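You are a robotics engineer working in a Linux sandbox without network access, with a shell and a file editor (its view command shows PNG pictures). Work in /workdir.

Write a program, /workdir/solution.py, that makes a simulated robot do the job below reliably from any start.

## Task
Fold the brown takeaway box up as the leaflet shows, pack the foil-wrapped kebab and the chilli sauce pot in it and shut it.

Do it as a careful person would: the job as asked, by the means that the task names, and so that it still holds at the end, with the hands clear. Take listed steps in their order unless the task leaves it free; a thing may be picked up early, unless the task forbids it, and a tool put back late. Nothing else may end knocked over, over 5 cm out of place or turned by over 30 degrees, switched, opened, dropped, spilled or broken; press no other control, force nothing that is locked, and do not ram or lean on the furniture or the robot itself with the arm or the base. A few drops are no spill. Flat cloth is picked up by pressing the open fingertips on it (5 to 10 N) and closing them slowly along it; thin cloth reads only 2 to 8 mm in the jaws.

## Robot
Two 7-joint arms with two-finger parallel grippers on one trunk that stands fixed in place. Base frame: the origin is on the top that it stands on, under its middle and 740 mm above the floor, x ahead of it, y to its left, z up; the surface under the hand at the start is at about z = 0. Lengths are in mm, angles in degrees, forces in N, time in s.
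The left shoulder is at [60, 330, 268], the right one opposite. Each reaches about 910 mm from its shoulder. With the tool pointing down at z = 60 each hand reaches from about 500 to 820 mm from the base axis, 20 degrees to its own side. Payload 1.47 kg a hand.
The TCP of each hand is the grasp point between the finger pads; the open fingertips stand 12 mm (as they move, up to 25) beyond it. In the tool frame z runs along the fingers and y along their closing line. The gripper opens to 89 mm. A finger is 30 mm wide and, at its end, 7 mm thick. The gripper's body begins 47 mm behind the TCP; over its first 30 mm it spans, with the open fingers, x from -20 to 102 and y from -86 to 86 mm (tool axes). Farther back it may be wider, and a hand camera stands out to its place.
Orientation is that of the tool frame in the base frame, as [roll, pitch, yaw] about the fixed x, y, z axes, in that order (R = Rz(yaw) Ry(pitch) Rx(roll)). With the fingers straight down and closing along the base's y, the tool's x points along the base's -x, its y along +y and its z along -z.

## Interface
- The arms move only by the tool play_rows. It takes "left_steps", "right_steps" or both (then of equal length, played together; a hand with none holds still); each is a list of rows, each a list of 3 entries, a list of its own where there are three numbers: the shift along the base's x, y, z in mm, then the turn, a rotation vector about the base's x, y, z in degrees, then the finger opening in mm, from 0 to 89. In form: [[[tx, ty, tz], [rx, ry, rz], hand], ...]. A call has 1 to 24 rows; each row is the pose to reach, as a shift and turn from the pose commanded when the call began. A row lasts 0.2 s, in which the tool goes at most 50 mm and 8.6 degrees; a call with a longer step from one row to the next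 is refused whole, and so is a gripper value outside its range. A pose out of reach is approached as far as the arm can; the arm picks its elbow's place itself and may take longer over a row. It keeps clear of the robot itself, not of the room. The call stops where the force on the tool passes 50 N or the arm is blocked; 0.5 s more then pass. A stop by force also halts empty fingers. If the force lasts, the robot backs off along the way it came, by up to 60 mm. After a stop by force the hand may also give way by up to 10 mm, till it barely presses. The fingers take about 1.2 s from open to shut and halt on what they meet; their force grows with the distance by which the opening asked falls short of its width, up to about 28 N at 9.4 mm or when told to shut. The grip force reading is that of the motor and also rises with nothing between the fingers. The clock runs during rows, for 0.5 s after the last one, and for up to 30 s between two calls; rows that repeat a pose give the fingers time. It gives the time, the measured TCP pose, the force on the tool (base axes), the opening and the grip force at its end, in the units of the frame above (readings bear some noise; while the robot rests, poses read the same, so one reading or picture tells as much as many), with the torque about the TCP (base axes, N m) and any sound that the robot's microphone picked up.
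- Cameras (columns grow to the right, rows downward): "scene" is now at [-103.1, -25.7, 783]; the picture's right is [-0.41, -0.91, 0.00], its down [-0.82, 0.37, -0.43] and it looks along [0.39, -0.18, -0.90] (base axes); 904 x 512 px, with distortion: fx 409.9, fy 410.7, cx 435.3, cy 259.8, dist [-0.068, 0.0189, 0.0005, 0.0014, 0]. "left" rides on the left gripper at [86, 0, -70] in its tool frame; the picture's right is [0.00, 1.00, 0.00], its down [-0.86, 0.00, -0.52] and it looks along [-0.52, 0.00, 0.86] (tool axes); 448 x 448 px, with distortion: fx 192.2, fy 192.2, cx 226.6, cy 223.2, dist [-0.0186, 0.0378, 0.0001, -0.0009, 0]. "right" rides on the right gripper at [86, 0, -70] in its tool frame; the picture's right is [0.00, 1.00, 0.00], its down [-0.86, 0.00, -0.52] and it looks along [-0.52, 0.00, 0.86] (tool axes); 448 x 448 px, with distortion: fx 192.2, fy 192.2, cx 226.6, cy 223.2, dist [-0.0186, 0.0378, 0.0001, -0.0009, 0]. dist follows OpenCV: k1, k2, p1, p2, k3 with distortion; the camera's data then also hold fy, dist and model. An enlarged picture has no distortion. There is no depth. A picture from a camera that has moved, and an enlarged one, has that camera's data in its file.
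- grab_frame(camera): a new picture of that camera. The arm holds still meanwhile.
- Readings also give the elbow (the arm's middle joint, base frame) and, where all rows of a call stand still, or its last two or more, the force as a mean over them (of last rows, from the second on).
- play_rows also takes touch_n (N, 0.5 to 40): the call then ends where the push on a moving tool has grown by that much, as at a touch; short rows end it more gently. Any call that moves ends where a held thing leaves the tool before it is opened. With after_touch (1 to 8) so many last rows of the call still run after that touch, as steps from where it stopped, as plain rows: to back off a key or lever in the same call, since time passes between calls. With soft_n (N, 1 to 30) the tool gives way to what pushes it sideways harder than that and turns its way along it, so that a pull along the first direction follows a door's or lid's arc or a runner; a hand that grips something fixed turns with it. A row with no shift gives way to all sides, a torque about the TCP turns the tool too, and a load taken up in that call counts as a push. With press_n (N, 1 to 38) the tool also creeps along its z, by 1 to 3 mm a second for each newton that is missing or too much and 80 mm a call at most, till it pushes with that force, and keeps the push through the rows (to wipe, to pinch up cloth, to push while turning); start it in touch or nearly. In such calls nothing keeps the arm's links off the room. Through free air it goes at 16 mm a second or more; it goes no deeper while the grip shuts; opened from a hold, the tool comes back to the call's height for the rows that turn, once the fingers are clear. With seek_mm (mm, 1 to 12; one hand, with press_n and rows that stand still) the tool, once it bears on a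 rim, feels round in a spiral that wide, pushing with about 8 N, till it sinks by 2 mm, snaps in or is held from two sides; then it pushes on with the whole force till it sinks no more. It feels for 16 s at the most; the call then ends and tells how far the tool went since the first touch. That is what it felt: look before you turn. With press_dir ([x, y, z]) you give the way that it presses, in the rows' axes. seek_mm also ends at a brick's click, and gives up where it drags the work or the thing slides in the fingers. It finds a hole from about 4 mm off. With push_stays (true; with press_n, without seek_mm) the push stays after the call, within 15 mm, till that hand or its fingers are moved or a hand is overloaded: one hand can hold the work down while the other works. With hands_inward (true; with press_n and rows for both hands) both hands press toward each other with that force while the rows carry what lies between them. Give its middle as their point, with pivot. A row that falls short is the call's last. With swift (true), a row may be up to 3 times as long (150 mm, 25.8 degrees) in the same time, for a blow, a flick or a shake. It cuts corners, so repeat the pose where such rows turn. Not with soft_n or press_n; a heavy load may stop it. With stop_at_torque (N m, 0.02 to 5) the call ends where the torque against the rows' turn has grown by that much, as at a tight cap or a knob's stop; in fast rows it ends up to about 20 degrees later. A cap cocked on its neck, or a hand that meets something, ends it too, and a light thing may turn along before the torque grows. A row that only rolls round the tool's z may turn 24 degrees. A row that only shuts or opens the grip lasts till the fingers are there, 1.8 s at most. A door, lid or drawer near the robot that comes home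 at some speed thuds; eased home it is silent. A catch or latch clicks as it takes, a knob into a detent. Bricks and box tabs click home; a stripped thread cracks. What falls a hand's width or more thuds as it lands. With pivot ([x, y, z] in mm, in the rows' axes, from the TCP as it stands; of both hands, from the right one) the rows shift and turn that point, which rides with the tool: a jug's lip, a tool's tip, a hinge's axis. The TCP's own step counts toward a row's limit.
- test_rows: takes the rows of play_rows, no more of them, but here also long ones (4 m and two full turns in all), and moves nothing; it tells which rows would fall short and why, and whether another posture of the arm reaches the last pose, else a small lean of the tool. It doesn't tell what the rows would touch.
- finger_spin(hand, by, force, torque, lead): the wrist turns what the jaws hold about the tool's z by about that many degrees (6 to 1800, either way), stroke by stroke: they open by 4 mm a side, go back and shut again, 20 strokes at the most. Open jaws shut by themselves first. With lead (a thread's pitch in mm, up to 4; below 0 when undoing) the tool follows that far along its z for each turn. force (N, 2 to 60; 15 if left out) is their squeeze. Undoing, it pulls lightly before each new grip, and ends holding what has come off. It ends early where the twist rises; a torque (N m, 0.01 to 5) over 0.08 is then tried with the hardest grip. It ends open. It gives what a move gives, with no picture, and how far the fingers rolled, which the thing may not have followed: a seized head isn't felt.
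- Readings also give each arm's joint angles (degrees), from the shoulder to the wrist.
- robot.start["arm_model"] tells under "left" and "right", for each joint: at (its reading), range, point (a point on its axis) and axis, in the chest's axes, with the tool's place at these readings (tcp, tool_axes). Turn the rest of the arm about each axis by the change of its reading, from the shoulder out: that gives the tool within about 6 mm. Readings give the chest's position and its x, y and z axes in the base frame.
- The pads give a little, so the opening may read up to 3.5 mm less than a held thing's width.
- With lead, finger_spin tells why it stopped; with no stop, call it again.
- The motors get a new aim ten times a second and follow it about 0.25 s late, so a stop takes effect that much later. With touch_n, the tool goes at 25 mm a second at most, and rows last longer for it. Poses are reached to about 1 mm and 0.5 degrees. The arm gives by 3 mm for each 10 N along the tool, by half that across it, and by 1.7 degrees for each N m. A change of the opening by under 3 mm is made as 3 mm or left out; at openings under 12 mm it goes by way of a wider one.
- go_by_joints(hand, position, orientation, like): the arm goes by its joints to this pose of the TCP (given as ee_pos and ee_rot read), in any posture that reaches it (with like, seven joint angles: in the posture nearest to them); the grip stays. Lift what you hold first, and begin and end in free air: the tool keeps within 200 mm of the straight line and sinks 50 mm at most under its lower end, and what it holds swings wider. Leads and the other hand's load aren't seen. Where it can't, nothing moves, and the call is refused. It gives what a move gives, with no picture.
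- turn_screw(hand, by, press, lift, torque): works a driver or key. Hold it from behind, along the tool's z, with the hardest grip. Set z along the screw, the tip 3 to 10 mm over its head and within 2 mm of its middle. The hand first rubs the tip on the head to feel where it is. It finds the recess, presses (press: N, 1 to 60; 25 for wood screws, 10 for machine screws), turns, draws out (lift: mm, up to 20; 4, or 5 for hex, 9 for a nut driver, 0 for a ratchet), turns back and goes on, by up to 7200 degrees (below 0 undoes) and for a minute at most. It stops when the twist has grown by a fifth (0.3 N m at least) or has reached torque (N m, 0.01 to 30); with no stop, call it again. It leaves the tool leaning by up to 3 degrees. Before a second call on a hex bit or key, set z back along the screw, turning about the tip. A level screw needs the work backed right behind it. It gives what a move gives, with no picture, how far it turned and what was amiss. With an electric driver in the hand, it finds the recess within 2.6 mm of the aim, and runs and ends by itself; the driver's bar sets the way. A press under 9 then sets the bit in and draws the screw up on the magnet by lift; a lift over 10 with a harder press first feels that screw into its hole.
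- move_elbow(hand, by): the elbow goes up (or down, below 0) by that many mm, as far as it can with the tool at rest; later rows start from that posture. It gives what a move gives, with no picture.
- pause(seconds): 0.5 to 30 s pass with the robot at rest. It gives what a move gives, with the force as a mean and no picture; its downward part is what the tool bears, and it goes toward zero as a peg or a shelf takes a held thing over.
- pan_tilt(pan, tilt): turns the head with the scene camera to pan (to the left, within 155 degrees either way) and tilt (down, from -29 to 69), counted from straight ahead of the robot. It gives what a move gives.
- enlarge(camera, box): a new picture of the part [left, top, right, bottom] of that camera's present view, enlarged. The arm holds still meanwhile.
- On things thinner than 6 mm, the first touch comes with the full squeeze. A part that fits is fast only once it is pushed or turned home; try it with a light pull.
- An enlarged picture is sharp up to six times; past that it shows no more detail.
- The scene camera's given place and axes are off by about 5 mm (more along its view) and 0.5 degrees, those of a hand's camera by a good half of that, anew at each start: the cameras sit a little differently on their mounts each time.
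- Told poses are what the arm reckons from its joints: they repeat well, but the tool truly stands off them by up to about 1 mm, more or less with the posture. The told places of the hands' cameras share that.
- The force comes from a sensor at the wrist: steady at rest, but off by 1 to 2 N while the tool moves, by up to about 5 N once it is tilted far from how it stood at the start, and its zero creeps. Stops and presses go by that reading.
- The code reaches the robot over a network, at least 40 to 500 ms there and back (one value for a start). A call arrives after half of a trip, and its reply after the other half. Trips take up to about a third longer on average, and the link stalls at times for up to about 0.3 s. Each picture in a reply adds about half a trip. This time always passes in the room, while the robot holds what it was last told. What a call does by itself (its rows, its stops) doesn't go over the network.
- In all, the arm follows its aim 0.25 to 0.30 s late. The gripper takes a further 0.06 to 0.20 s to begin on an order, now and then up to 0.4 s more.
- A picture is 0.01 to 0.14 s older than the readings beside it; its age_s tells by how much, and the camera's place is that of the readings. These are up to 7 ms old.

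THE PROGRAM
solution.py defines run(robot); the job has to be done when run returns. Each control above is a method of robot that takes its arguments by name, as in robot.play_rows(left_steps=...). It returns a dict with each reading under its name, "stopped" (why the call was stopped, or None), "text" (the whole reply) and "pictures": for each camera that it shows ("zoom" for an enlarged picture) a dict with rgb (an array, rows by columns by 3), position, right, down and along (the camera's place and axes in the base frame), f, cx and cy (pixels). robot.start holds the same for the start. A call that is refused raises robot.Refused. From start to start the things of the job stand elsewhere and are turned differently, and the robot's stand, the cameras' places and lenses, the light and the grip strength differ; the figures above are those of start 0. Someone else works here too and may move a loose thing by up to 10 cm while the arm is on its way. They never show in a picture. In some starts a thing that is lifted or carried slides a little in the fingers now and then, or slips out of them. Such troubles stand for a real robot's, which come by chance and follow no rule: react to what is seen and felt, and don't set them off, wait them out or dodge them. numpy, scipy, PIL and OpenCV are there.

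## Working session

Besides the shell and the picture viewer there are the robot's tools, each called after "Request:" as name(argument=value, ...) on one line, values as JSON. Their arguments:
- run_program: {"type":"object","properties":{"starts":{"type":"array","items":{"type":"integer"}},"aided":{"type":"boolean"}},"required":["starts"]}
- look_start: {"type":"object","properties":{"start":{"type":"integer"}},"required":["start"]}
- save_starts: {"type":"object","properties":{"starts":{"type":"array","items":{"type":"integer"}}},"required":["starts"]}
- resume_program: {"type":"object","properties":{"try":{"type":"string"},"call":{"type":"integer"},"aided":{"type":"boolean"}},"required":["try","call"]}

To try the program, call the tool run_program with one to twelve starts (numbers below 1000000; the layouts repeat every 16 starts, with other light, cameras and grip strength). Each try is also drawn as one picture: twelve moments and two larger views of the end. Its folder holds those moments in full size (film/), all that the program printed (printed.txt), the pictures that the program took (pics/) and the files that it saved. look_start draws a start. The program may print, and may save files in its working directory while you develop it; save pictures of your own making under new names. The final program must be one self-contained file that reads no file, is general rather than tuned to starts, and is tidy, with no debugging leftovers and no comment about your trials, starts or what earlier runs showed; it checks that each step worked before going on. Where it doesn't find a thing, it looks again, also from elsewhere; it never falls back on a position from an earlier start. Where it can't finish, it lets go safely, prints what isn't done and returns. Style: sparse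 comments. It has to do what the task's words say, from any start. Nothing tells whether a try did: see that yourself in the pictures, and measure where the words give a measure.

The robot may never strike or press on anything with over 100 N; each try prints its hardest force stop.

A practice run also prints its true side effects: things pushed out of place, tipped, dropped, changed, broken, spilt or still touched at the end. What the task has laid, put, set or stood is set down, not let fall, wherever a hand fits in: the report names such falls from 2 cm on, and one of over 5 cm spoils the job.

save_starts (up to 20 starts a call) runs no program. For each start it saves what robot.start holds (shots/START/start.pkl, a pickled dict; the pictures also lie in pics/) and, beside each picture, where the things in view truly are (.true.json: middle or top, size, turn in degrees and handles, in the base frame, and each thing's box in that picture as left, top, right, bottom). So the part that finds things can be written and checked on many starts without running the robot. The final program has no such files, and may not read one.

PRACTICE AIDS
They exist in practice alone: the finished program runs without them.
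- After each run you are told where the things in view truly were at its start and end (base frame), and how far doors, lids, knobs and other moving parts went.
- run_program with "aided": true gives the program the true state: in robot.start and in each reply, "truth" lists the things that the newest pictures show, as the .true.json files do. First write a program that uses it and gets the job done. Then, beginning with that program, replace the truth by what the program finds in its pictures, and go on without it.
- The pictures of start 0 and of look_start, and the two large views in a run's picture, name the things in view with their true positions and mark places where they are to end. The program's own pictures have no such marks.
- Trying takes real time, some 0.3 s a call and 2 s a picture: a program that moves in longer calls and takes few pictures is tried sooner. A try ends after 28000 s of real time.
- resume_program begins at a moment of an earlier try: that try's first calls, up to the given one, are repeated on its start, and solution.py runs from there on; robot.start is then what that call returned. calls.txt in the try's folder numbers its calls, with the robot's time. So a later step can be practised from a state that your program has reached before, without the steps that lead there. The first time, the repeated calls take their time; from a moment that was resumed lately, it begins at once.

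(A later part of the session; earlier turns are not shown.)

```bash
cd /workdir && cat vision.py
```

```text
EAR = [(3, 0), (57, 0), (57, 33), (42.5, 58.5), (7, 58.5), (3, 55)]
WING = [(2, 0), (6, 12), (16, 26), (31, 39), (52, 50), (75, 51.5), (101, 51.5), (119, 0)]
TUCK_FLAP = [(0, -89), (38, -88), (50, -81), (55, -70), (55, 70), (50, 81), (38, 88), (0, 89)]
INNER_WALL = [(0, -61), (58.5, -58), (58.5, 58), (0, 61)]


def panels(folds):
    """The corners of each panel in the box's frame, given the angles of its creases."""
    def across(side, angle):
        return np.array([side * cos(angle), 0, sin(angle)])

    def along(t, angle):
        return np.array([0, t * cos(angle), sin(angle)])

    def sheet(origin, u, v, outline):
        return origin + np.array(outline, float) @ np.array([u, v])

    def strip(length, half):
        return [(0, -half), (length, -half), (length, half), (0, half)]

    def flap(origin, side, angle, t, fold, outline):
        return sheet(origin, across(side, angle), t * EY * cos(fold) + across(side, angle + 90) * sin(fold), outline)

    front, back = folds.get("front", 0), folds.get("back", 0)
    lid = back + folds.get("lid", 0)
    front_foot, back_foot = np.array([HALF_X, 0, 1]), np.array([-HALF_X, 0, 1])
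    hinge = back_foot + WALL * across(-1, back)
    parts = {"base": sheet(back_foot, EX, EY, strip(2 * HALF_X, HALF_Y)),
             "front": sheet(front_foot, across(1, front), EY, strip(WALL - 0.5, 98.5)),
             "back": sheet(back_foot, across(-1, back), EY, strip(WALL, 98.5)),
             "lid": sheet(hinge, across(-1, lid), EY, strip(LID, 93)),
             "tuck": sheet(hinge + LID * across(-1, lid), across(-1, lid + folds.get("tuck", 0)), EY, TUCK_FLAP)}
    for t in (-1, 1):
        parts["front ear", t] = flap(front_foot + t * 98.5 * EY, 1, front, t, folds.get(("front ear", t), 0), EAR)
        parts["back ear", t] = flap(back_foot + t * 98.5 * EY, -1, back, t, folds.get(("back ear", t), 0), EAR)
        parts["wing", t] = flap(hinge + t * 93 * EY, -1, lid, t, folds.get(("wing", t), 0), WING)
        side, foot = folds.get(("side", t), 0), np.array([0, t * HALF_Y, 1])
        parts["side", t] = sheet(foot, along(t, side), EX, strip(WALL + 0.5, 64))
        top, rolled = foot + (WALL + 0.5) * along(t, side), folds.get(("inner", t), 0)
        parts["top", t] = sheet(top, along(t, side + rolled), EX, strip(4.5, 61))
        parts["inner", t] = sheet(top + 4.5 * along(t, side + rolled), along(t, side + 2 * rolled), EX, INNER_WALL)
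    return parts


def settled(folds):
    """The panels whose places the folds tell exactly: those that lie flat or are locked."""
    names = ["base"] + [(name, t) for name in ("side", "top", "inner") for t in (-1, 1) if folds.get(("side", t), 0) % 90 == 0]
    if not folds.get("back"):
        names += ["back", "lid", "tuck"] + [(name, t) for name in ("back ear", "wing") for t in (-1, 1)]
    if not folds.get("front"):
        names += ["front", ("front ear", -1), ("front ear", 1)]
    elif 90 in (folds.get(("side", -1)), folds.get(("side", 1))):
        names += ["front", "back"]
    return names


def sample(image, uv):
    uv = np.asarray(uv, np.float32)
    if not uv.size:
        return np.zeros(uv.shape[:-1] + image.shape[2:], image.dtype)
    rows = uv.reshape(-1, uv.shape[-2], 2) if uv.ndim > 2 else uv[None]
    values = cv2.remap(image, rows[..., 0], rows[..., 1], cv2.INTER_LINEAR, borderValue=0)
    return values.reshape(uv.shape[:-1] + image.shape[2:])


def blur(image, sigma):
    return cv2.GaussianBlur(image, (0, 0), sigma)


def disc(radius):
    return cv2.getStructuringElement(cv2.MORPH_ELLIPSE, (2 * int(radius) + 1,) * 2)


def grid(x0, x1, y0, y1, step, z=0.0):
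    x, y = np.meshgrid(np.arange(x0, x1, step), np.arange(y0, y1, step), indexing="ij")
    return np.dstack([x, y, np.full(x.shape, z)]).astype(float)


class View:
    """A picture, white-balanced on the table, and the camera that took it."""

    def __init__(self, camera, shot, mount, links, cast=None):
        self.camera, self.shot, self.mount, self.links = camera, shot, mount, links
        rgb = shot["rgb"].astype(np.float32) + 1
        if cast is None:
            seen = sample(blur(rgb, 1), self.project(grid(120, 320, -430, 430, 8))).reshape(-1, 3)
            seen = seen[(seen[:, 1] > 40) & (np.abs(seen[:, 0] - seen[:, 2]) < 0.28 * seen[:, 1])]
            white = np.median(seen[seen[:, 1] >= np.percentile(seen[:, 1], 40)], axis=0)
        else:
            seen = blur(rgb, 1)[::3, ::3].reshape(-1, 3) / cast
            off = np.ptp(seen, axis=1) / seen[:, 1] + (seen[:, 1] < 70)
            white = cast * np.percentile(seen[off <= max(0.06, np.percentile(off, 3)), 1], 65)
        self.cast, self.rgb = white / white[1], np.float32(rgb / white)
        self.tint = self.rgb @ np.float32([1, -1.3, 0.3])
        self.card = np.clip(blur(self.tint, 1.2) / blur(self.rgb[..., 1], 1.2) / 0.105, 0, 1.3)
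        clear = (blur(self.rgb.max(-1), 1.5) > 0.27).astype(np.uint8)
        if camera != "scene":
            clear[int(shot["cy"] + 0.7 * shot["f"]):] = 0
        self.clear = cv2.erode(clear, disc(4), borderValue=0)

    def place(self, mount=None):
        mount = self.mount if mount is None else mount
        axes = np.array([self.shot["right"], self.shot["down"], self.shot["along"]], float)
        return self.shot["position"] + mount[:3] @ axes, Rotation.from_rotvec(np.radians(mount[3:])).as_matrix().T @ axes

    def project(self, points, mount=None):
        position, axes = self.place(mount)
        x, y, z = np.moveaxis((np.asarray(points, float) - position) @ axes.T, -1, 0)
        x, y = np.clip(x / np.maximum(z, 1), -3, 3), np.clip(y / np.maximum(z, 1), -3, 3)
        k1, k2, p1, p2, k3 = self.shot.get("dist", np.zeros(5))
        r2 = x * x + y * y
        scale = 1 + r2 * (k1 + r2 * (k2 + r2 * k3))
        x, y = x * scale + 2 * p1 * x * y + p2 * (r2 + 2 * x * x), y * scale + p1 * (r2 + 2 * y * y) + 2 * p2 * x * y
        return np.stack([self.shot["cx"] + self.shot["f"] * x, self.shot["cy"] + self.shot.get("fy", self.shot["f"]) * y], -1)

    def ground(self, uv, z=0.0):
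        """The points at height z that these pixels show."""
        shot, (position, axes) = self.shot, self.place()
        K = np.array([[shot["f"], 0, shot["cx"]], [0, shot.get("fy", shot["f"]), shot["cy"]], [0, 0, 1]])
        xy = cv2.undistortPoints(np.reshape(uv, (-1, 1, 2)).astype(float), K, np.array(shot.get("dist", np.zeros(5)), float))
        rays = xy[:, 0] @ axes[:2] + axes[2]
        return position + rays * (z - position[2]) / rays[:, 2:]

    def pixels_per_mm(self, point):
        position, axes = self.place()
        return self.shot["f"] / max(100, (point - position) @ axes[2])

    def shows(self, points):
        """Which points are in the picture, not seen too flatly and not behind the robot."""
        position, uv = self.place()[0], self.project(points)
        rays = points - position
        seen = (sample(self.clear, uv) > 0) & (np.hypot(rays[..., 0], rays[..., 1]) < -1.5 * rays[..., 2])
        rays /= np.linalg.norm(rays, axis=-1, keepdims=True)
        for centre, radius in self.links:
            to = centre - position
            if np.linalg.norm(to) > 150:
                seen &= rays @ to < np.sqrt(to @ to - radius ** 2)
        return seen

    def silhouette(self, f, polygons):
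        mask = np.zeros(self.card.shape, np.uint8)
        for corners in polygons:
            cv2.fillPoly(mask, [np.round(self.project(f.world(corners)) * 16).astype(np.int32)], 1, shift=4)
        return mask

    def outline(self, f, folds):
        """Points of the settled panels on the box's silhouette, and the outward normals there in the picture."""
        parts, sure, points, tangents = panels(folds), settled(folds), [], []
        for name in sure:
            for a, b in zip(parts[name], np.roll(parts[name], -1, 0)):
                length = np.linalg.norm(b - a)
                steps = np.arange(4, length - 3, 4)
                points += [a + (b - a) * s / length for s in steps]
                tangents += [(b - a) / length] * len(steps)
        points = np.array(points)
        uv, scale = self.project(f.world(points)), self.pixels_per_mm(f.origin)
        normals = (self.project(f.world(points + tangents)) - uv) @ [[0, 1], [-1, 0]]
        normals /= np.linalg.norm(normals, axis=1, keepdims=True) + 1e-9
        loose = self.silhouette(f, [corners for name, corners in parts.items() if name not in sure])
        mask = self.silhouette(f, parts.values()) | cv2.dilate(loose, disc(4 * scale))
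        covered = [sum(sample(mask, uv + way * d * normals) for d in (2, 3 + 2 * scale, 3 + 5 * scale)) for way in (1, -1)]
        normals[covered[0] > covered[1]] *= -1
        keep = (np.minimum(*covered) == 0) & (np.maximum(*covered) == 3)
        return points[keep], normals[keep]

    def edges(self, f, folds, reach):
        """Where the card's edge is seen, within so many mm of the outline."""
        points, normals = self.outline(f, folds)
        uv = self.project(f.world(points))
        span = int(reach * self.pixels_per_mm(f.origin)) + 5
        offsets = np.arange(-span, span + 1)
        lines = uv[:, None] + offsets[:, None] * normals[:, None]
        card = sample(self.card, lines)
        drop = np.minimum(card[:, :-8], card[:, 2:-6]).clip(0, 1) - np.maximum(card[:, 8:], card[:, 6:-2])
        best = np.argmax(drop - 0.1 * np.abs(offsets[4:-4]) / span, axis=1)
        lines = uv[:, None] + (offsets[4 + best, None] + np.arange(-5, 6))[..., None] * normals[:, None]
        beside = normals[:, None] @ [[0, 1], [-1, 0]]
        tint = np.mean([sample(self.tint, lines + k * beside) for k in range(-2, 3)], axis=0)
        inside, outside = tint[:, :3].mean(1, keepdims=True), tint[:, -3:].mean(1, keepdims=True)
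        shift = ((tint[:, 2:-2] - outside) / np.maximum(inside - outside, 1e-3)).sum(1) - 3.5
        found = lines[:, 5] + shift[:, None] * normals
        keep = (drop.max(1) > 0.4) & (np.abs(shift) < 3) & (found > 6).all(1) & (found < np.array(self.card.shape[::-1]) - 7).all(1)
        return points[keep], normals[keep], found[keep]


def search(view, folds, guess, headings):
    """The rough pose at which the box's outline best parts card from the rest."""
    step, half = 4, 340
    seen = sample((view.card > 0.6).astype(np.float32), view.project(grid(-300, 800, -800, 800, step)))
    best, pose = -np.inf, guess
    for heading in headings:
        f = Frame(*guess.origin[:2], heading)
        points, normals = view.outline(f, folds)
        uv, template = view.project(f.world(points)), np.zeros((2 * half // step + 1,) * 2, np.float32)
        for depth in (-10, -5, 5, 10):
            spots = view.ground(uv + depth * view.pixels_per_mm(f.origin) * normals) - f.origin
            cells = np.clip(np.round((spots[:, :2] + half) / step).astype(int), 0, len(template) - 1)
            np.add.at(template, tuple(cells.T), -np.sign(depth))
        score = cv2.matchTemplate(seen, blur(template, 0.7), cv2.TM_CCORR)
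        i, j = np.unravel_index(np.argmax(score), score.shape)
        if score[i, j] > best:
            best, pose = score[i, j], Frame(i * step - 300 + half, j * step - 800 + half, heading)
    return pose


def fit(views, f, folds, calibrate=False, freedom=30):
    """The box's pose from its edges in these views, and the share of its visible outline that agrees with it.
    To calibrate is to correct the mounts of their cameras as well."""
    cameras = {view.camera: view.mount for view in views} if calibrate else {}
    spread = np.r_[[0.7] * len(views), np.ravel([[5, 5, 7, 0.5, 0.5, 0.5] if c == "scene" else [3, 3, 4, 0.3, 0.3, 0.3] for c in cameras])]
    start = np.r_[f.origin[:2], f.heading]
    x = np.r_[start, np.zeros(len(views)), np.ravel(list(cameras.values()))]

    def mounts(x):
        return dict(zip(cameras, x[3 + len(views):].reshape(-1, 6)))

    def misfit(x):
        return np.concatenate([((view.project(Frame(*x[:3]).world(points), mounts(x).get(view.camera)) - found) * normals).sum(1) + swell
                               for view, (points, normals, found), swell in zip(views, edges, x[3:])])

    for reach, slack in ((16, 4), (8, 1.5), (4, 1), (3, 1)):
        edges = [view.edges(Frame(*x[:3]), folds, reach) for view in views]
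        if sum(len(points) for points, *_ in edges) < 15:
            return f, 0

        def cost(x):
            miss = misfit(x) / slack
            return np.r_[np.sign(miss) * np.sqrt(np.log1p(miss ** 2)), (x[:3] - start) / [freedom, freedom, 30], x[3:] / spread]

        x = least_squares(cost, x, method="lm").x
        for camera, mount in mounts(x).items():
            cameras[camera][:] = mount
    f = Frame(*x[:3])
    visible = sum(view.shows(f.world(view.outline(f, folds)[0])).sum() for view in views)
    shown = np.concatenate([view.shows(f.world(points)) for view, (points, *_) in zip(views, edges)])
    return f, (shown & (np.abs(misfit(x)) < 1.5)).sum() / max(30, visible)


def likeness(views, f, options):
    """How well each set of folds explains where the views show card, in square mm."""
    scores = np.zeros(len(options))
    for view in views:
        uv = np.stack(np.indices(view.card.shape)[::-1], -1)[::3, ::3]
        seen = view.shows(view.ground(uv).reshape(*uv.shape[:2], 3))
        weight = seen * (2 * view.card[::3, ::3].clip(0, 1) - 1) * (3 / view.pixels_per_mm(f.origin)) ** 2
        scores += [(weight * view.silhouette(f, panels(folds).values())[::3, ::3]).sum() for folds in options]
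    return scores


class Plan:
    """The table as one view shows it, seen from above at a given height."""
    STEP = 2.5

    def __init__(self, view, z, edge):
        self.points = grid(-40, edge - 4, -740, 740, self.STEP, z)
        uv, self.seen = view.project(self.points), view.shows(self.points)
        red, green, blue = np.moveaxis(blur(np.log(sample(view.rgb, uv) + 0.02), 0.7), -1, 0)
        self.light, self.cool = green, blue - red
        self.red = self.seen & (red - green > 0.45) & (green - blue < 0.3)
        self.green = self.seen & (green - red > 0.12) & (green - blue > 0.25)
        self.card = self.seen & (sample(view.card, uv) > 0.6) & (red - green < 0.4)
        self.pale = self.seen & (np.abs(red - green) < 0.09) & (np.abs(green - blue) < 0.13) & (green > -0.75)

    def peak(self, score):
        cell = np.unravel_index(np.argmax(score), score.shape)
        return score[cell], self.points[cell] * [1, 1, 0]


def table_edge(view):
    points = grid(220, 620, -400, 400, 2)
    uv = view.project(points)
    rgb = sample(view.rgb, uv)
    solid = (sample(view.card, uv) > 0.6) | ((rgb.min(-1) > 0.6) & (np.ptp(rgb, axis=-1) < 0.1))
    share = blur(solid.astype(np.float32), 1).mean(1)
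    drop = share[:-6] - share[6:]
    return points[np.argmax(drop) + 3, 0, 0] if drop.max() > 0.3 else None


def patch(yaw, u0, u1, v0, v1):
    i, j = np.mgrid[-36:37, -36:37] * Plan.STEP
    u, v = i * cos(yaw) + j * sin(yaw), j * cos(yaw) - i * sin(yaw)
    return np.clip(0.5 + np.minimum(np.minimum(u - u0, u1 - u), np.minimum(v - v0, v1 - v)) / Plan.STEP, 0, 1)


def mean_over(image, shape):
    return cv2.filter2D(image.astype(np.float32), -1, np.float32(shape / shape.sum()), borderType=cv2.BORDER_CONSTANT)


def find_kebab(view, edge):
    """The best match for a foil roll, by its outline and its lighter, bluer top: (score, middle, direction)."""
    plan = Plan(view, 21, edge)
    pale = cv2.erode(plan.pale.astype(np.uint8), disc(1)).astype(np.float32)
    sheen = plan.light + 5 * plan.cool
    slope = np.array(np.gradient(sheen)) * cv2.erode(pale, disc(1))
    sheen = pale * np.clip(sheen - blur(sheen * pale, 16) / (blur(pale, 16) + 1e-3), -0.3, 0.3)
    on_table = mean_over(plan.pale | plan.card | ~plan.seen, patch(0, -80, 80, -80, 80)) > 0.8

    def match(yaw):
        def both(image, *box):
            return np.array([mean_over(image, patch(yaw + way, *box)) for way in (0, 180)])

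        along, across = (np.minimum(np.abs(slope[0] * cos(a) + slope[1] * sin(a)), 0.12) for a in (yaw, yaw + 90))
        top = mean_over(sheen, patch(yaw, -64, 64, -14, 14))
        top -= 0.7 * both(sheen, -60, 60, 17, 29).max(0) + 0.3 * both(sheen, 68, 80, -14, 14).mean(0)
        sides = (both(across, -55, 55, 12, 21) - both(across, -55, 55, 26, 38)).min(0)
        ends = (both(along, 62, 72, -12, 12) - both(along, 75, 87, -12, 12)).mean(0)
        return *plan.peak(on_table * (top + 2 * sides + 2 * ends)), yaw

    yaw = max(map(match, range(0, 180, 10)), key=lambda found: found[0])[2]
    return max(map(match, range(yaw - 8, yaw + 9, 2)), key=lambda found: found[0])


def find_in_box(view, f, foil):
    """The middle and direction of the foil, or else of the red pot, if it shows within the box's rim."""
    points = f.world(grid(-62 + 6 * foil, 57, -92, 93, 2, 24))
    uv = view.project(points)
    red, green, _ = np.moveaxis(sample(view.rgb, uv), -1, 0)
    mask = np.uint8((sample(view.card, uv) < 0.6) & view.shows(points) if foil else red > 1.8 * green + 0.03)
    mask = cv2.morphologyEx(mask if foil else cv2.morphologyEx(mask, cv2.MORPH_CLOSE, disc(3)), cv2.MORPH_OPEN, disc(3))
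    points = points[mask > 0] * [1, 1, 0]
    if (450 < len(points) < 1700) if foil else (200 < len(points) < 800):
        return points.mean(0), bearing(np.linalg.eigh(np.cov(points[:, :2].T))[1][:, 1])


def find_pots(view, edge):
    """The sauce pots in view: (colour, middle)."""
    plan, pots = Plan(view, POT_HEIGHT - 1, edge), []
    for colour, mask in (("red", plan.red), ("green", plan.green)):
        count, labels = cv2.connectedComponents(cv2.morphologyEx(mask.astype(np.uint8), cv2.MORPH_CLOSE, disc(3)))
        for blob in (labels == i for i in range(1, count)):
            rim = (cv2.dilate(blob.astype(np.uint8), disc(5)) > 0) & ~blob
            if 1100 < blob.sum() * Plan.STEP ** 2 < 3600 and plan.seen[rim].mean() > 0.85 and (plan.pale | plan.card)[rim].mean() > 0.4:
                points = plan.points[blob] * [1, 1, 0]
                away = Frame(0, 0, bearing(points.mean(0) - view.place()[0]))
                low, high = np.percentile(away.local(points), (1, 99), axis=0)
                pots.append((colour, away.at(high[0] - POT_RADIUS + 4, (low[1] + high[1]) / 2, 0)))
    cells = np.stack(np.indices(plan.seen.shape)[::-1], -1)
    ways = np.array([(cos(a), sin(a)) for a in range(0, 360, 15)]) / Plan.STEP
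    steps = [sample(plan.light * plan.pale - ~plan.pale, cells + 19 * way) - sample(plan.light * plan.seen, cells + 27 * way) for way in ways]
    score, middle = plan.peak(np.sort(steps, axis=0)[1:5].mean(0))
    return pots + [("white", middle)] * int(score > 0.08)
```

```bash
cd /workdir && cat steps.py
```

```text
def rest(b, hand, out=0):
    tip = np.array([360 + out, SIDE[hand] * 345, 300])
    if np.linalg.norm(b.pose(hand)[0] - tip) > 20:
        b.swing(hand, tip, down(0), twist=0)


def pinch(b, hand, what):
    b.move(hand, (None, None, min(20, b.opening[hand])), (None, None, 0), *[(None,)] * 4, step=5)
    if not b.grips(hand) or b.width(hand) > 5:
        raise Failed(f"the fingers missed the {what}")


def hold(b, hand, point, newtons, **options):
    b.move(hand, (point + EZ * 10,))
    if not b.touch(hand, -EZ * 20, 3, 2):
        raise Failed("there was nothing to hold down")
    b.press(hand, newtons, stays=True, **options)


def release(b, hand, *points):
    b.leave(hand, EZ * 15)
    b.move(hand, *[(point,) for point in points])
    rest(b, hand)


def catch_edge(b, hand, start, inward):
    """Lifts the flat front wall a little, by the friction of a finger on its edge. Gives the place of that finger."""
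    for push in (7, 9, 11):
        b.move(hand, (start + EZ * 30,), (start + EZ * 9,))
        b.touch(hand, -EZ * 15, 2, 1)
        idle = b.force(hand)
        if not b.touch(hand, inward * 18, 4, 1):
            break
        b.press(hand, push, inward)
        p = b.pose(hand)[0]
        b.move(hand, *[(p + inward * (1 + WALL - np.sqrt(WALL ** 2 - z * z)) + EZ * z,) for z in range(2, 13, 2)])
        if (idle - b.force(hand)) @ inward > 2.5:
            return p
    raise Failed("the front wall could not be lifted")


def wall_pad(f, s, hinge, radius, angle, lean, opening):
    """The outer finger on the outside of the leaning front wall."""
    at = hinge + [radius * cos(angle) - opening / 2 * cos(lean), 0, radius * sin(angle) + opening / 2 * sin(lean)]
    return f.at(*at), f.tool(s * 90, lean), opening


def lift_front(b, f, hand, y):
    """Bends the front wall up until it stays off the table. Gives the place of its crease."""
    s = SIDE[hand]
    hinge = f.local(catch_edge(b, hand, f.at(147, y, 0), -f.R[:, 0])) - [15 + WALL, 0, 0]

    def beside(radius, angle):
        return (f.at(*(hinge + [15 + radius * cos(angle), 0, radius * sin(angle)])),)

    b.move(hand, *[beside(WALL - 1, angle) for angle in range(16, 49, 4)], step=8)
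    b.move(hand, beside(72, 35), beside(80, 22))
    b.sync(hand)
    hinge[1] = s * 35
    b.move(hand, wall_pad(f, s, hinge, 95, 20, 10, 0))
    return hinge


def scoop_front(b, f, hand, hinge):
    s = SIDE[hand]
    b.move(hand, *[wall_pad(f, s, hinge, r, a, 20, 55) for r, a in ((80, 22), (70, 4))])
    b.move(hand, *[wall_pad(f, s, hinge, r, a, 20, 55) for r, a in ((56, 6), (50, 15), (47, 30), (44, 45))], step=5)
    b.move(hand, *[wall_pad(f, s, hinge, r, a, 20, opening) for r, a, opening in ((40, 60, 35), (35, 67, 14), (35, 70, 0))], step=5)
    pinch(b, hand, "front wall")


def hold_flap(b, f, hand):
    t = f.side(hand)
    b.swing(hand, f.at(0, t * 203, 110), f.tool(t * 90, 0, t * 14), 88)
    hold(b, hand, f.at(0, t * 203, 0), 26, soft_n=2)


def wall_pose(f, side, y, radius, angle, lean, reach=0.0, lean_y=0.0):
    """The finger's leading corner on the outside of the front (side 1) or back wall."""
    corner = f.at(side * (HALF_X + radius * cos(angle) + sin(angle)), y, 1 + radius * sin(angle) - cos(angle))
    R = f.R @ rot(EY, side * lean) @ rot(EX, -lean_y) @ down(180)
    return corner - side * 15 * R[:, 0] + reach * R[:, 2], R, 0


def crease_front(b, f, hand):
    y = -f.side(hand) * 45
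    start = wall_pose(f, 1, y, 68, 22, 12)
    if b.grips(hand):
        b.move(hand, (None, None, 30), (None,), (None,))
        p = b.pose(hand)[0]
        b.move(hand, (p + f.R @ [22, 0, 0], None, 50), (p + f.R @ [35, 0, 60],))
    b.move(hand, (start[0] + EZ * 90, start[1], 0), start)
    b.move(hand, *[wall_pose(f, 1, y, 50, a, 12) for a in (35, 50, 65, 80, 95)],
           *[wall_pose(f, 1, y, 50, a, 12 - (a - 95) * 0.2) for a in (110, 120, 130, 140)], step=10)
    b.move(hand, wall_pose(f, 1, y, 50, 153, 2), step=3)
    b.call("pause", seconds=14)
    b.move(hand, *[wall_pose(f, 1, y, 50, a, 5) for a in range(140, 60, -10)], step=10)
    b.shift(hand, EZ * 70)


def raise_back(b, f, hand):
    """Lifts the lid, and the back wall with it, by the tuck flap that overhangs the table."""
    lean_y = f.side(hand) * 20
    start = wall_pose(f, -1, 0, 250, 0, 12, 22, lean_y)
    b.move(hand, (f.at(-200, 0, 120), start[1], 0), (start[0] + EZ * 70,), start)
    if not b.touch(hand, f.R[:, 0] * 22, 1.5, 1.5):
        raise Failed("the finger did not meet the tuck flap")
    radius = -f.local(b.tip(hand) - 22 * start[1][:, 2] - 15 * start[1][:, 0])[0] - HALF_X
    b.move(hand, *[wall_pose(f, -1, 0, radius - 0.5 - min(a, 40) / 10, a, 12 + a / 3, 22, lean_y * (1 - a / 90))
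                   for a in range(3, 91, 3)], step=15)


def crease_back(b, f, hand):
    t = f.side(hand)

    def pushed(angle):
        return wall_pose(f, -1, -t * 45, 50, angle, min(52, 42 - (angle - 92) * 0.55))

    b.move(hand, pushed(92), step=15)
    b.move(hand, *map(pushed, (100, 110, 120, 130, 140, 146, 150, 153, 156)), step=8)
    b.call("pause", seconds=14)
    b.move(hand, *map(pushed, range(140, 60, -10)), step=10)
    b.move(hand, (f.at(-130, t * 20, 60),), (f.at(-150, t * 240, 120),))


def take_front(b, f, hand):
    t = f.side(hand)
    b.swing(hand, f.at(15, t * 190, 130), f.tool(t * 90), 50)
    b.move(hand, (f.at(68, t * 70, 100),), (f.at(68, t * 70, 36),))
    b.move(hand, (f.at(HALF_X, t * 70, 36), None, 20), step=5)
    pinch(b, hand, "front wall")


def drop_front(b, f, hand):
    b.move(hand, (None, None, 40), (None,), (None,))
    b.move(hand, (b.pose(hand)[0] + EZ * 70,), (f.at(15, f.side(hand) * 190, 130),))


def ear_pose(f, side, t, angle, radius, z, R):
    """The fingertips on the outside of the ear of the front (side 1) or back wall, at the box's end t."""
    normal = f.R @ [side * cos(angle), t * sin(angle), 0]
    gap = 1 + 15 * abs(normal @ R[:, 0]) + 7 * abs(normal @ R[:, 1])
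    return f.at(side * (HALF_X - radius * sin(angle)), t * (98.5 + radius * cos(angle)), z) + gap * normal, R, 0


def bend_ears(b, f, hand):
    t = f.side(hand)

    def back(angle):
        return ear_pose(f, -1, t, angle, 46, 15, f.tool(t * np.interp(angle, (-10, 110), (140, 25)),
                        np.interp(angle, (0, 90), (-4, 8)), t * np.interp(angle, (60, 150), (28, 12))))

    def front(angle, radius=44, z=13):
        return ear_pose(f, 1, t, angle, radius, z, f.tool(180 + t * np.clip(angle, 0, 130)))

    b.swing(hand, f.at(-30, t * 235, 130), f.tool(t * 120, 0, t * 20), 0, twist=0)
    b.move(hand, (f.at(-100, t * 205, 40), back(-30)[1]), back(-30))
    b.move(hand, *map(back, range(-15, 151, 15)), back(156), step=10)
    b.call("pause", seconds=12)
    b.move(hand, *map(back, (135, 110, 80)), (f.at(10, t * 140, 30),), (f.at(85, t * 150, 85), f.tool(t * 90)), step=15)
    b.move(hand, front(-30, 44, 85), front(-30))
    b.move(hand, *map(front, range(-15, 151, 15)), step=10)
    b.call("pause", seconds=12)
    b.move(hand, *map(front, (125, 100, 70)), front(60, 60, 90), (f.at(10, t * 210, 140),), step=15)


def wing_pose(f, t, angle):
    R = f.tool(t * np.interp(angle, (-10, 110), (125, 52)), np.interp(angle, (0, 110), (0, 14)), t * 17)
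    return ear_pose(f, -1, t, angle, 40, 150, R)[0] + f.R @ [-2, -t * 5.5, 0], R, 0


def right_back(b, f, hand):
    """Nudges the back wall upright by the lid's wing. If it leans back, its ear jams the side wall."""
    t, ahead = f.side(hand), f.R[:, 0]
    p, R, _ = wing_pose(f, t, 0)
    b.swing(hand, f.at(-110, t * 200, 230), R, 0)
    b.move(hand, (f.at(-120, t * 185, 200),), (p - 40 * ahead,))
    b.move(hand, (p + 14 * ahead,), (None,), (None,), step=8)
    b.move(hand, (p - 15 * ahead,), (f.at(-95, t * 210, 170),))


def roll_side(b, f, hand):
    """Raises a side wall from beyond the table's edge and rolls its inner wall over the ears."""
    t = f.side(hand)

    def inner_finger(x, y, z, lean, opening):
        return f.at(x, t * (y + opening / 2 * cos(lean)), z - opening / 2 * sin(lean)), f.tool(180, 8, t * lean), opening

    def under(angle, radius=121, lean=28):
        y, z = 101 + radius * cos(angle), 1 + radius * sin(angle)
        return inner_finger(np.interp(angle, (3, 25), (-25, 38)), y + 13 * cos(lean) - 20 * sin(lean),
                            z - 13 * sin(lean) - 20 * cos(lean), lean, 0)

    def over(angle):
        lean = np.interp(angle, (90, 160), (25, 0))
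        gap = 1 + max(0, 8.5 * cos(angle + lean))
        y, z = 99 - 42 * sin(angle) + gap * cos(angle), 62 + 42 * cos(angle) + gap * sin(angle)
        return inner_finger(38, y, z, lean, (102.5 - y) / cos(lean) if angle >= 90 else 50)

    start = under(0, 140)
    b.swing(hand, start[0] + EZ * 150, start[1], 0, twist=0)
    b.move(hand, (start[0] + EZ * 50,), start)
    b.move(hand, *map(under, range(0, 91, 5)), step=12)
    b.move(hand, *map(over, (0, 10, 20, 35, 50, 65, 80, *range(90, 161, 10))), step=8)
    b.move(hand, (f.at(38, t * 98.5, 24), None, 3), *[(None,)] * 4)
    doubled = b.width(hand) > 4.5
    b.shift(hand, -EZ * 10, step=2)
    b.move(hand, (None, None, 40), (None,), (None,))
    b.move(hand, (f.at(45, t * 98.5, 80),), (f.at(45, t * 98.5, 80), f.tool(t * 90), 0))
    return doubled


def press_side(b, f, hand, x, newtons):
    b.move(hand, (f.at(x, f.side(hand) * 98, 72),))
    b.touch(hand, -EZ * 15, 3, 1)
    b.press(hand, newtons)
    b.leave(hand, EZ * 22)


def lid_point(f, y, lid, fold=0.0, along=0.0):
    """A point of the tuck flap, with the lid raised by so many degrees."""
    return f.at(-HALF_X + LID * cos(lid) + along * cos(lid - fold), y, WALL + 1 + LID * sin(lid) + along * sin(lid - fold))


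def take_tuck(b, f, hand, camera=90):
    t = f.side(hand)
    at = lid_point(f, t * 58, 91, 0, 30)
    b.swing(hand, f.at(-66, t * 200, 280), f.tool(t * camera), 60)
    b.move(hand, (at + EZ * 50,), (at,))
    pinch(b, hand, "tuck flap")


def drop_tuck(b, f, hand):
    b.move(hand, (None, None, 40), (None,), (None,))
    p, R, _ = b.pose(hand)
    b.move(hand, (p - 40 * R[:, 2],), (p - 40 * R[:, 2] + EZ * 25, down(split(R)[1])), (f.at(-66, f.side(hand) * 200, 280),))


def bend_wing(b, f, hand):
    t = f.side(hand)

    def wing(angle):
        return wing_pose(f, t, angle)

    b.swing(hand, f.at(-95, t * 200, 230), wing(-30)[1], 0)
    b.move(hand, (f.at(-105, t * 185, 200),), wing(-30))
    b.move(hand, *map(wing, range(-15, 151, 15)), wing(158), step=10)
    b.call("pause", seconds=12)
    b.move(hand, *map(wing, (135, 110, 75)), (f.at(-30, t * 180, 200),), step=15)


def pin_box(b, f, hand):
    t = f.side(hand)
    b.swing(hand, f.at(5, t * 170, 130), f.tool(t * 90, 0, t * 20), 0)
    hold(b, hand, f.at(35, t * 111, 59), 12, soft_n=2)


def crease_tuck(b, f, hand):
    t = f.side(hand)

    def held(lid, fold):
        return lid_point(f, t * 58, lid, fold, 30), f.tool(-t * 90, 90 - lid + fold)

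    b.move(hand, *[held(91 + 30 * k, 93 * k) for k in np.linspace(0, 1, 13)[1:]], step=10)
    b.call("pause", seconds=12)
    b.move(hand, *[held(121 - 17 * k, 93 - 41 * k) for k in np.linspace(0, 1, 7)[1:]], step=10)


def shut_lid(b, f, hand):
    """Leads the lid down with one finger while the other bends the tuck flap in. Gives the lid's height."""
    t = f.side(hand)
    y, R = t * 25, f.tool(t * 90)

    def straddle(lid, depth, front=None):
        rear = (depth * cos(lid) + 1) / sin(lid)
        front = 88 - rear if front is None else front
        return lid_point(f, y, lid) + f.R @ [(front - rear) / 2, 0, -depth], R, front + rear

    def bent(lid, angle, radius):
        return straddle(lid, radius * sin(angle - lid), radius * cos(angle - lid) + 1)

    b.swing(hand, f.at(-66, t * 200, 280), R, 88)
    b.move(hand, (straddle(104, 15)[0] + EZ * 80,), straddle(104, 15), step=20)
    b.move(hand, *[straddle(lid, 15) for lid in range(96, 47, -8)], straddle(38, 9), straddle(28, 6), step=10)
    b.move(hand, straddle(28, 6, 40), (None,), (None,), step=5)
    b.move(hand, bent(34, 62, 43), bent(36, 75, 41), bent(37, 90, 38), bent(37, 102, 35), bent(33, 109, 32), step=6)
    b.move(hand, bent(28, 110, 30), bent(24, 110, 28), bent(20, 108, 25), bent(16, 104, 20), step=4)
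    half = b.opening[hand] / 2
    b.move(hand, *[(f.at(x + half, y, z),) for x, z in ((5, 74), (25, 71), (42, 68))], step=6)
    b.touch(hand, -EZ * 15, 5, 1)
    b.call("pause", seconds=12)
    height = b.tip(hand)[2]
    b.leave(hand, EZ * 60)
    return height


def withdraw(b, aside):
    """Frees both hands from whatever they were doing."""
    paths = {}
    for hand in SIDE:
        if b.grips(hand):
            b.move(hand, (None, None, min(89, max(40, b.width(hand) + 12))), (None,), (None,))
        tip, R, _ = b.pose(hand)
        if tip[2] < 230:
            tip = tip - 70 * R[:, 2] + aside * EX
            paths[hand] = [(tip,), (np.array([max(tip[0], 260), tip[1], 280]),)]
    if paths:
        b.play(paths, step=15)
    for hand in sorted(SIDE, key=lambda h: -b.pose(h)[0][0]):
        rest(b, hand)
```

```bash
cd /workdir && sed -n 1,330p job.py
```

```text
class Eyes:
    def __init__(self, b):
        self.b, self.casts, self.head, self.bias = b, {}, None, np.zeros(3)
        self.mounts = {camera: np.zeros(6) for camera in ("scene", *SIDE)}

    def view(self, camera, shot):
        links = [ball for hand in SIDE for ball in self.b.arms[hand].links(self.b.last[hand + "_joint angles"])]
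        shot = dict(shot, position=np.array(shot["position"]) - self.bias)
        view = View(camera, shot, self.mounts[camera], links, self.casts.get(camera))
        self.casts.setdefault(camera, view.cast)
        return view

    def look(self, camera):
        view = self.view(camera, self.b.call("grab_frame", camera=camera)["pictures"][camera])
        if camera == "scene":
            self.head = view
        return view

    def all_round(self):
        return [self.look(camera) for camera in self.mounts]

    def zoom(self, f, folds):
        """The head camera's enlarged view of the box."""
        uv, size = self.head.project(f.world(np.vstack(list(panels(folds).values())))), np.array(self.head.card.shape[::-1])
        box = np.r_[np.clip(uv.min(0) - 35, 0, size - 60), np.clip(uv.max(0) + 35, 60, size)]
        return self.view("scene", self.b.call("enlarge", camera="scene", box=box.astype(int).tolist())["pictures"]["zoom"])


def blank_distances():
    mask = np.ones((500, 500), np.uint8)
    for corners in panels({}).values():
        cv2.fillPoly(mask, [np.round(corners[:, :2] / 2 + 250).astype(np.int32)], 0)
    return 2 * cv2.distanceTransform(mask, cv2.DIST_L2, 5)


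BLANK = blank_distances()
ROBOT = [(np.array([0, 0, z]), 50) for z in (0, 50, 100)] + [(np.array([30, 0, 165]), 45)] + \
        [(np.array([43 - 0.22 * z, 0, z]), 38) for z in range(200, 760, 40)] + \
        [(np.array([60, y, z]), 63 if z < 200 else 80) for y in (-330, 330) for z in range(0, 300, 45)]


def gaps(frames, points):
    """The distance of these points from the flat blank, for each of its poses."""
    return np.array([sample(BLANK, np.clip(f.local(points)[..., :2] / 2 + 250, 0, 499)) for f in frames])


def glide(*stops):
    """Poses of the box from stop to stop, each (x, y, heading)."""
    frames = []
    for a, b in zip(np.array(stops), np.array(stops[1:])):
        n = int(np.max(np.abs(b - a) / [20, 20, 5])) + 1
        frames += [Frame(*(a + (b - a) * k / n)) for k in range(1, n + 1)]
    return frames


def trouble(arm, pose, obstacles):
    """Zero for a pose that the arm takes with ease and clear of everything, else more the worse it is."""
    tip, R, opening = pose
    length, half = tip_length(opening), opening / 2
    p = tip - R[:, 2] * length
    q = arm.posture(p, R)
    tcp, _, joints, _ = arm.forward(q)
    hand = [((0, s * y, z), r) for s in (-1, 1) for y, z, r in
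            ((half + 1, length - 8, 14), (half + 2, length - 30, 15), (32 + 0.77 * half, -45, 22))]
    hand += [((0, 0, -80), 48), ((0, 0, -135), 50), ((45, 0, -65), 28), ((80, 0, -65), 28)]
    balls = [(p + R @ at, r) for at, r in hand] + [(joints[3] + (joints[5] - joints[3]) * k, 55) for k in (0.5, 0.75, 1)]
    balls, obstacles = balls + [(joints[6], 55)], obstacles + [(arm.shoulder * [1, -1, 1] - EZ * z, 112) for z in (0, 50)]
    (a, ra), (b, rb) = (map(np.array, zip(*group)) for group in (balls, obstacles))
    gap = (np.linalg.norm(a[:, None] - b, axis=2) - ra[:, None] - rb).min()
    elbow_out = abs(joints[2][1]) - abs(arm.shoulder[1]) if q[1] < 0 else 0
    over = [3 * (q[3] - 175), 45 - q[3], abs(q[6]) - 160, 18 - q[5], (elbow_out - 55) / 3,
            5 * (np.linalg.norm(tcp - p) - 1), 2 * (8 - gap), (30 - gap) / 5]
    return np.clip(over, 0, None).sum()


class Load:
    """How a loose thing is gripped: the fingertips' height, their openings and its place across the box."""

    def __init__(self, name, z, wide, narrow, loose, x):
        self.name, self.z, self.wide, self.narrow, self.loose, self.x = name, z, wide, narrow, loose, x
        self.at, self.yaw = None, 0

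    def grips(self):
        """The directions of the camera and the leans towards it that will do."""
        if self.name == "kebab":
            return [(self.yaw + turn, lean) for turn in (0, 180) for lean in (0, 10, -10, 20, -20)]
        return [(yaw, lean) for yaw in range(0, 360, 15) for lean in (10, 15, 20)]

    def lies_well(self, f):
        x, y, _ = f.local(self.at)
        if self.name == "kebab":
            return 7 < x < 32 and abs(y) < 28 and abs(cos(self.yaw - f.heading)) < 0.2
        return x < -18

    def points(self):
        return np.array([self.at + [cos(self.yaw) * u, sin(self.yaw) * u, 0] for u in range(-52, 53, 26)]
                        if self.name == "kebab" else [self.at])


def leaning(yaw, lean):
    return Frame(0, 0, yaw).tool(0, lean)


def skirt(start, end):
    """The corner by which a level move keeps away from the robot's feet."""
    inner, outer = sorted((start, end), key=lambda p: p[0])
    return np.array([outer[0], inner[1] + 0.3 * (outer[1] - inner[1]), start[2]])


class Job:
    def __init__(self, robot):
        self.b = Hands(robot)
        self.eyes = Eyes(self.b)
        self.box, self.folds = Frame(220, 0, 0), {}
        self.kebab, self.pot = Load("kebab", 12, 70, 37, 48, 17), Load("chilli sauce pot", 15, 64, 43.5, 60, -33)
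        self.others, self.holds = {}, {}

    def stages(self):
        return [("finding the things", self.survey),
                ("lifting the front wall", self.raise_front),
                ("turning the blank round", self.turn_blank),
                ("creasing the front wall", self.fold_front),
                ("raising the back wall", self.fold_back),
                ("folding the first ears in", lambda: self.fold_ears(self.far)),
                ("folding the other ears in", lambda: self.fold_ears(self.near)),
                ("locking the first side wall", lambda: self.lock_side(self.near)),
                ("locking the other side wall", lambda: self.lock_side(self.far)),
                ("packing the kebab", lambda: self.pack(self.kebab)),
                ("packing the chilli sauce", lambda: self.pack(self.pot)),
                ("folding the lid's first wing", lambda: self.fold_wing(self.far)),
                ("folding the lid's other wing", lambda: self.fold_wing(self.near)),
                ("folding the tuck flap", self.fold_tuck),
                ("shutting the lid", self.shut)]

    def let_go(self):
        b, carrier, self.holds = self.b, self.holds.get("load"), {}
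        for aside in (0, 40, 90):
            try:
                for hand in SIDE:
                    b.sync(hand)
                if carrier and b.grips(carrier):
                    b.touch(carrier, -EZ * (b.tip(carrier)[2] - 8), 3, 3)
                return withdraw(b, aside)
            except Failed as problem:
                print(f"While letting go: {problem}.")

    def survey(self):
        b, eyes = self.b, self.eyes
        b.call("pan_tilt", pan=0, tilt=64)
        for hand in sorted(SIDE, key=lambda h: -abs(b.pose(h)[0][1])):
            rest(b, hand)
        head = eyes.look("scene")
        first, _ = fit([head], search(head, {}, self.box, range(-180, 180, 4)), {})
        views = [eyes.zoom(first, {}), *map(eyes.look, SIDE)]
        b.play({hand: [(np.array([310, y * 250, 270]), down(y * 90))] for hand, y in SIDE.items()})
        b.call("pause", seconds=0.5)
        views += map(eyes.look, SIDE)
        b.play({hand: [(np.array([360, y * 345, 300]), down(0))] for hand, y in SIDE.items()})
        last, share = fit([eyes.look("scene")], first, {})
        if share < 0.5 or not last.near(first, 3, 1.5):
            raise Failed("the flat box was not found, or it was moved meanwhile")
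        self.box, _ = fit(views, first, {}, calibrate=True)
        self.edge = table_edge(eyes.head)
        if self.edge is None or abs(self.box.heading) > 80:
            raise Failed("the box cannot be worked on where it lies")
        self.plans = [Plan(view, 0, self.edge) for view in [eyes.head] + views]
        self.find([eyes.head] + views, [self.kebab, self.pot])

    def locate(self, *hands):
        """Finds the box anew, with the head's camera and those of these hands. Gives their views."""
        eyes, guess = self.eyes, self.box
        for attempt in range(3):
            if attempt:
                head = eyes.look("scene")
                guess, _ = fit([head], search(head, self.folds, self.box, self.box.heading + np.arange(-48, 49, 4)), self.folds)
            views = [eyes.zoom(guess, self.folds), *map(eyes.look, hands)]
            box, share = fit(views, guess, self.folds)
            if share > 0.75 - 0.1 * attempt and box.near(guess, 12, 6):
                self.box = box
                return views
        raise Failed("the box was lost from sight")

    def confirm(self, views, problem, *faults):
        """Fails if one of these faulty folds matches the views clearly better, and takes it as the box's state."""
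        options = [self.folds] + [{**self.folds, **fault} for fault in faults]
        scores = likeness(views, self.box, options)
        if scores.max() > scores[0] + 150:
            self.folds = options[np.argmax(scores)]
            raise Failed(problem)

    def spot(self, views, loads):
        """Notes where these views show the loose things. Gives the loads that they don't show."""
        pots = {}
        for view in views:
            for colour, at in find_pots(view, self.edge):
                pots.setdefault(colour, []).append(at)
        pots = {colour: np.median(seen, axis=0) for colour, seen in pots.items()}
        self.others.update({colour: at for colour, at in pots.items()
                            if colour != "red" and np.linalg.norm(at - self.others.get(colour, at)) < 120})
        missing = [load for load in loads if not self.in_box(views[0], load)]
        if self.pot in missing and "red" in pots:
            self.pot.at = pots["red"]
            missing.remove(self.pot)
        if self.kebab in missing:
            score, at, yaw = max((find_kebab(view, self.edge) for view in views), key=lambda found: found[0])
            if score > 0.27:
                self.kebab.at, self.kebab.yaw = at, yaw
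                missing.remove(self.kebab)
        return missing

    def in_box(self, view, load):
        """Notes the load's place if this view shows it in the box."""
        found = self.folds.get("back") == 90 and find_in_box(view, self.box, load is self.kebab)
        if found:
            load.at, load.yaw = found
        return bool(found)

    def find(self, views, loads):
        b, eyes = self.b, self.eyes
        loads = self.spot(views, loads)
        for hand, y in SIDE.items():
            for tip, yaw in (((430, 150, 320), 0), ((380, 330, 290), -50)):
                if loads:
                    b.swing(hand, np.multiply(tip, [1, y, 1]), down(yaw * y))
                    b.call("pause", seconds=0.5)
                    loads = self.spot([eyes.look(hand), eyes.look("scene")], loads)
            rest(b, hand)
        if loads:
            raise Failed(f"the {loads[0].name} was not found")

    def pots(self):
        return np.array([self.pot.at, *self.others.values()])

    def crowding(self, frames):
        """How much the flat blank in these poses comes too near the pots."""
        return np.clip(POT_RADIUS + 16 - gaps(frames, self.pots()), 0, None).max(1).sum()

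    def plan(self):
        """Chooses the way of the half turn and the places at which the box is worked on."""
        start, x = (*self.box.origin[:2], self.box.heading), min(295, self.edge - 40)
        ys, options = range(-150, 151, 10), []
        for near, s in SIDE.items():
            goal = min(ys, key=lambda y: 10 * self.crowding([Frame(x, y, 180)]) + abs(y - s * 15))
            for y in ys:
                for early in (0, 30, 60):
                    frames = glide(start, (x - 35, y, start[2] - s * early), (x - 35, y, -s * 135), (x, goal, -s * 180))
                    cost = 10 * self.crowding(frames) + abs(y - goal) + early / 30 + 100 * (s * start[1] < 0)
                    options.append((cost, near, frames))
        _, self.near, self.turn = min(options, key=lambda option: option[0])
        self.far = OTHER[self.near]
        self.sites = {hand: min((Frame(self.edge - 40, y, 180 - s * 15) for y in range(-150, 151, 5)), key=lambda f:
                                10 * self.crowding(glide((*f.origin[:2], 165), (*f.origin[:2], 195))) + abs(f.origin[1] + s * max(30, 260 - 0.6 * self.edge)))
                      for hand, s in SIDE.items()}
        self.home = Frame(min(300, self.edge - 50), self.turn[-1].origin[1] / 3, 180)

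    def swept(self):
        return self.turn + list(self.sites.values())

    def obstacles(self, load):
        balls = ROBOT + [(at + EZ * 12, 25) for at in self.others.values()]
        balls += [(at + EZ * 12, 24) for other in (self.kebab, self.pot) if other is not load for at in other.points()]
        for corners in panels(self.folds).values():
            balls += [(at, 3) for a, b in zip(corners, np.roll(corners, 1, 0))
                      for at in self.box.world(np.linspace(a, b, int(np.linalg.norm(b - a) / 15) + 1)) if at[2] > 20]
        return balls

    def approach(self, load, onward):
        """Brings a hand over the thing, set for the least troublesome grip. Gives the hand and the poses onward."""
        b, obstacles, options = self.b, self.obstacles(load), []
        for hand, arm in b.arms.items():
            for yaw, lean in load.grips():
                R = leaning(yaw, lean)
                cost = abs(lean) / 5 + abs(wrap(yaw - arm.outward(load.at))) / 60 + 6 * (SIDE[hand] * load.at[1] < 0)
                cost += sum(trouble(arm, (load.at + EZ * z, R, load.wide), obstacles) for z in (load.z, 100))
                options += [(cost, hand, R, way) for way in onward(hand, yaw, lean)]
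        options = [(cost + sum(trouble(b.arms[hand], (*pose, load.narrow), obstacles) for pose in way[:-1]), hand, R, way)
                   for cost, hand, R, way in sorted(options, key=lambda option: option[0])[:40]]
        for _, hand, R, way in sorted(options, key=lambda option: option[0])[:14]:
            rest(b, OTHER[hand], 170 * (SIDE[hand] * load.at[1] < 0))
            descent = [(load.at + EZ * z,) for z in (100, load.z, load.z + 40)]
            if b.line_up(hand, (self.aloft(hand, load.at), R, load.wide), *descent, (None, None, load.narrow), *way):
                b.move(hand, descent[0])
                return hand, way
        raise Failed(f"the {load.name} is out of reach")

    def pick(self, load, onward):
        b = self.b
        for _ in range(5):
            hand, way = self.approach(load, onward)
            at, yaw = load.at, load.yaw
            b.call("pause", seconds=0.5)
            lost = self.spot([self.eyes.look(hand)], [load])
            turn = wrap(2 * (load.yaw - yaw)) / 2 if load is self.kebab else 0
            if not lost and np.linalg.norm(load.at - at) < 20 and abs(turn) < 15:
                if self.close_on(hand, load, rot(EZ, turn) @ b.pose(hand)[1]):
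                    return hand, way
                lost = True
            self.retire(hand)
            if lost:
                self.find(self.eyes.all_round(), [load])
        raise Failed(f"the {load.name} could not be picked up")

    def close_on(self, hand, load, R):
        b, at = self.b, load.at + EZ * load.z
        b.move(hand, (load.at + EZ * 60, R), (load.at + EZ * 42,))
        if not b.move(hand, (at,), step=4, touch_n=4):
            b.move(hand, (at, None, load.narrow + 7), (at, None, load.narrow), *[(None,)] * 3, step=5)
            if b.grips(hand):
                return True
            b.move(hand, (None, None, load.wide), (None,), (None,))
        b.move(hand, (load.at + EZ * 100,))
        return False

    def aloft(self, hand, at):
        """A point near this one, but above the lid, clear of the trunk and well within reach."""
        return np.array([max(at[0], 260), np.clip(at[1], SIDE[hand] * 330 - 560, SIDE[hand] * 330 + 560), 300])

    def retire(self, hand):
        tip = self.b.pose(hand)[0]
        if SIDE[hand] * tip[1] < 200:
            self.b.move(hand, (self.aloft(hand, tip),))
        rest(self.b, hand)
        rest(self.b, OTHER[hand])

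    def bring(self, load, onward):
        """Carries a thing and sets it down, or takes it back if something is in its way there."""
        b = self.b
        hand, way = self.pick(load, onward)
```

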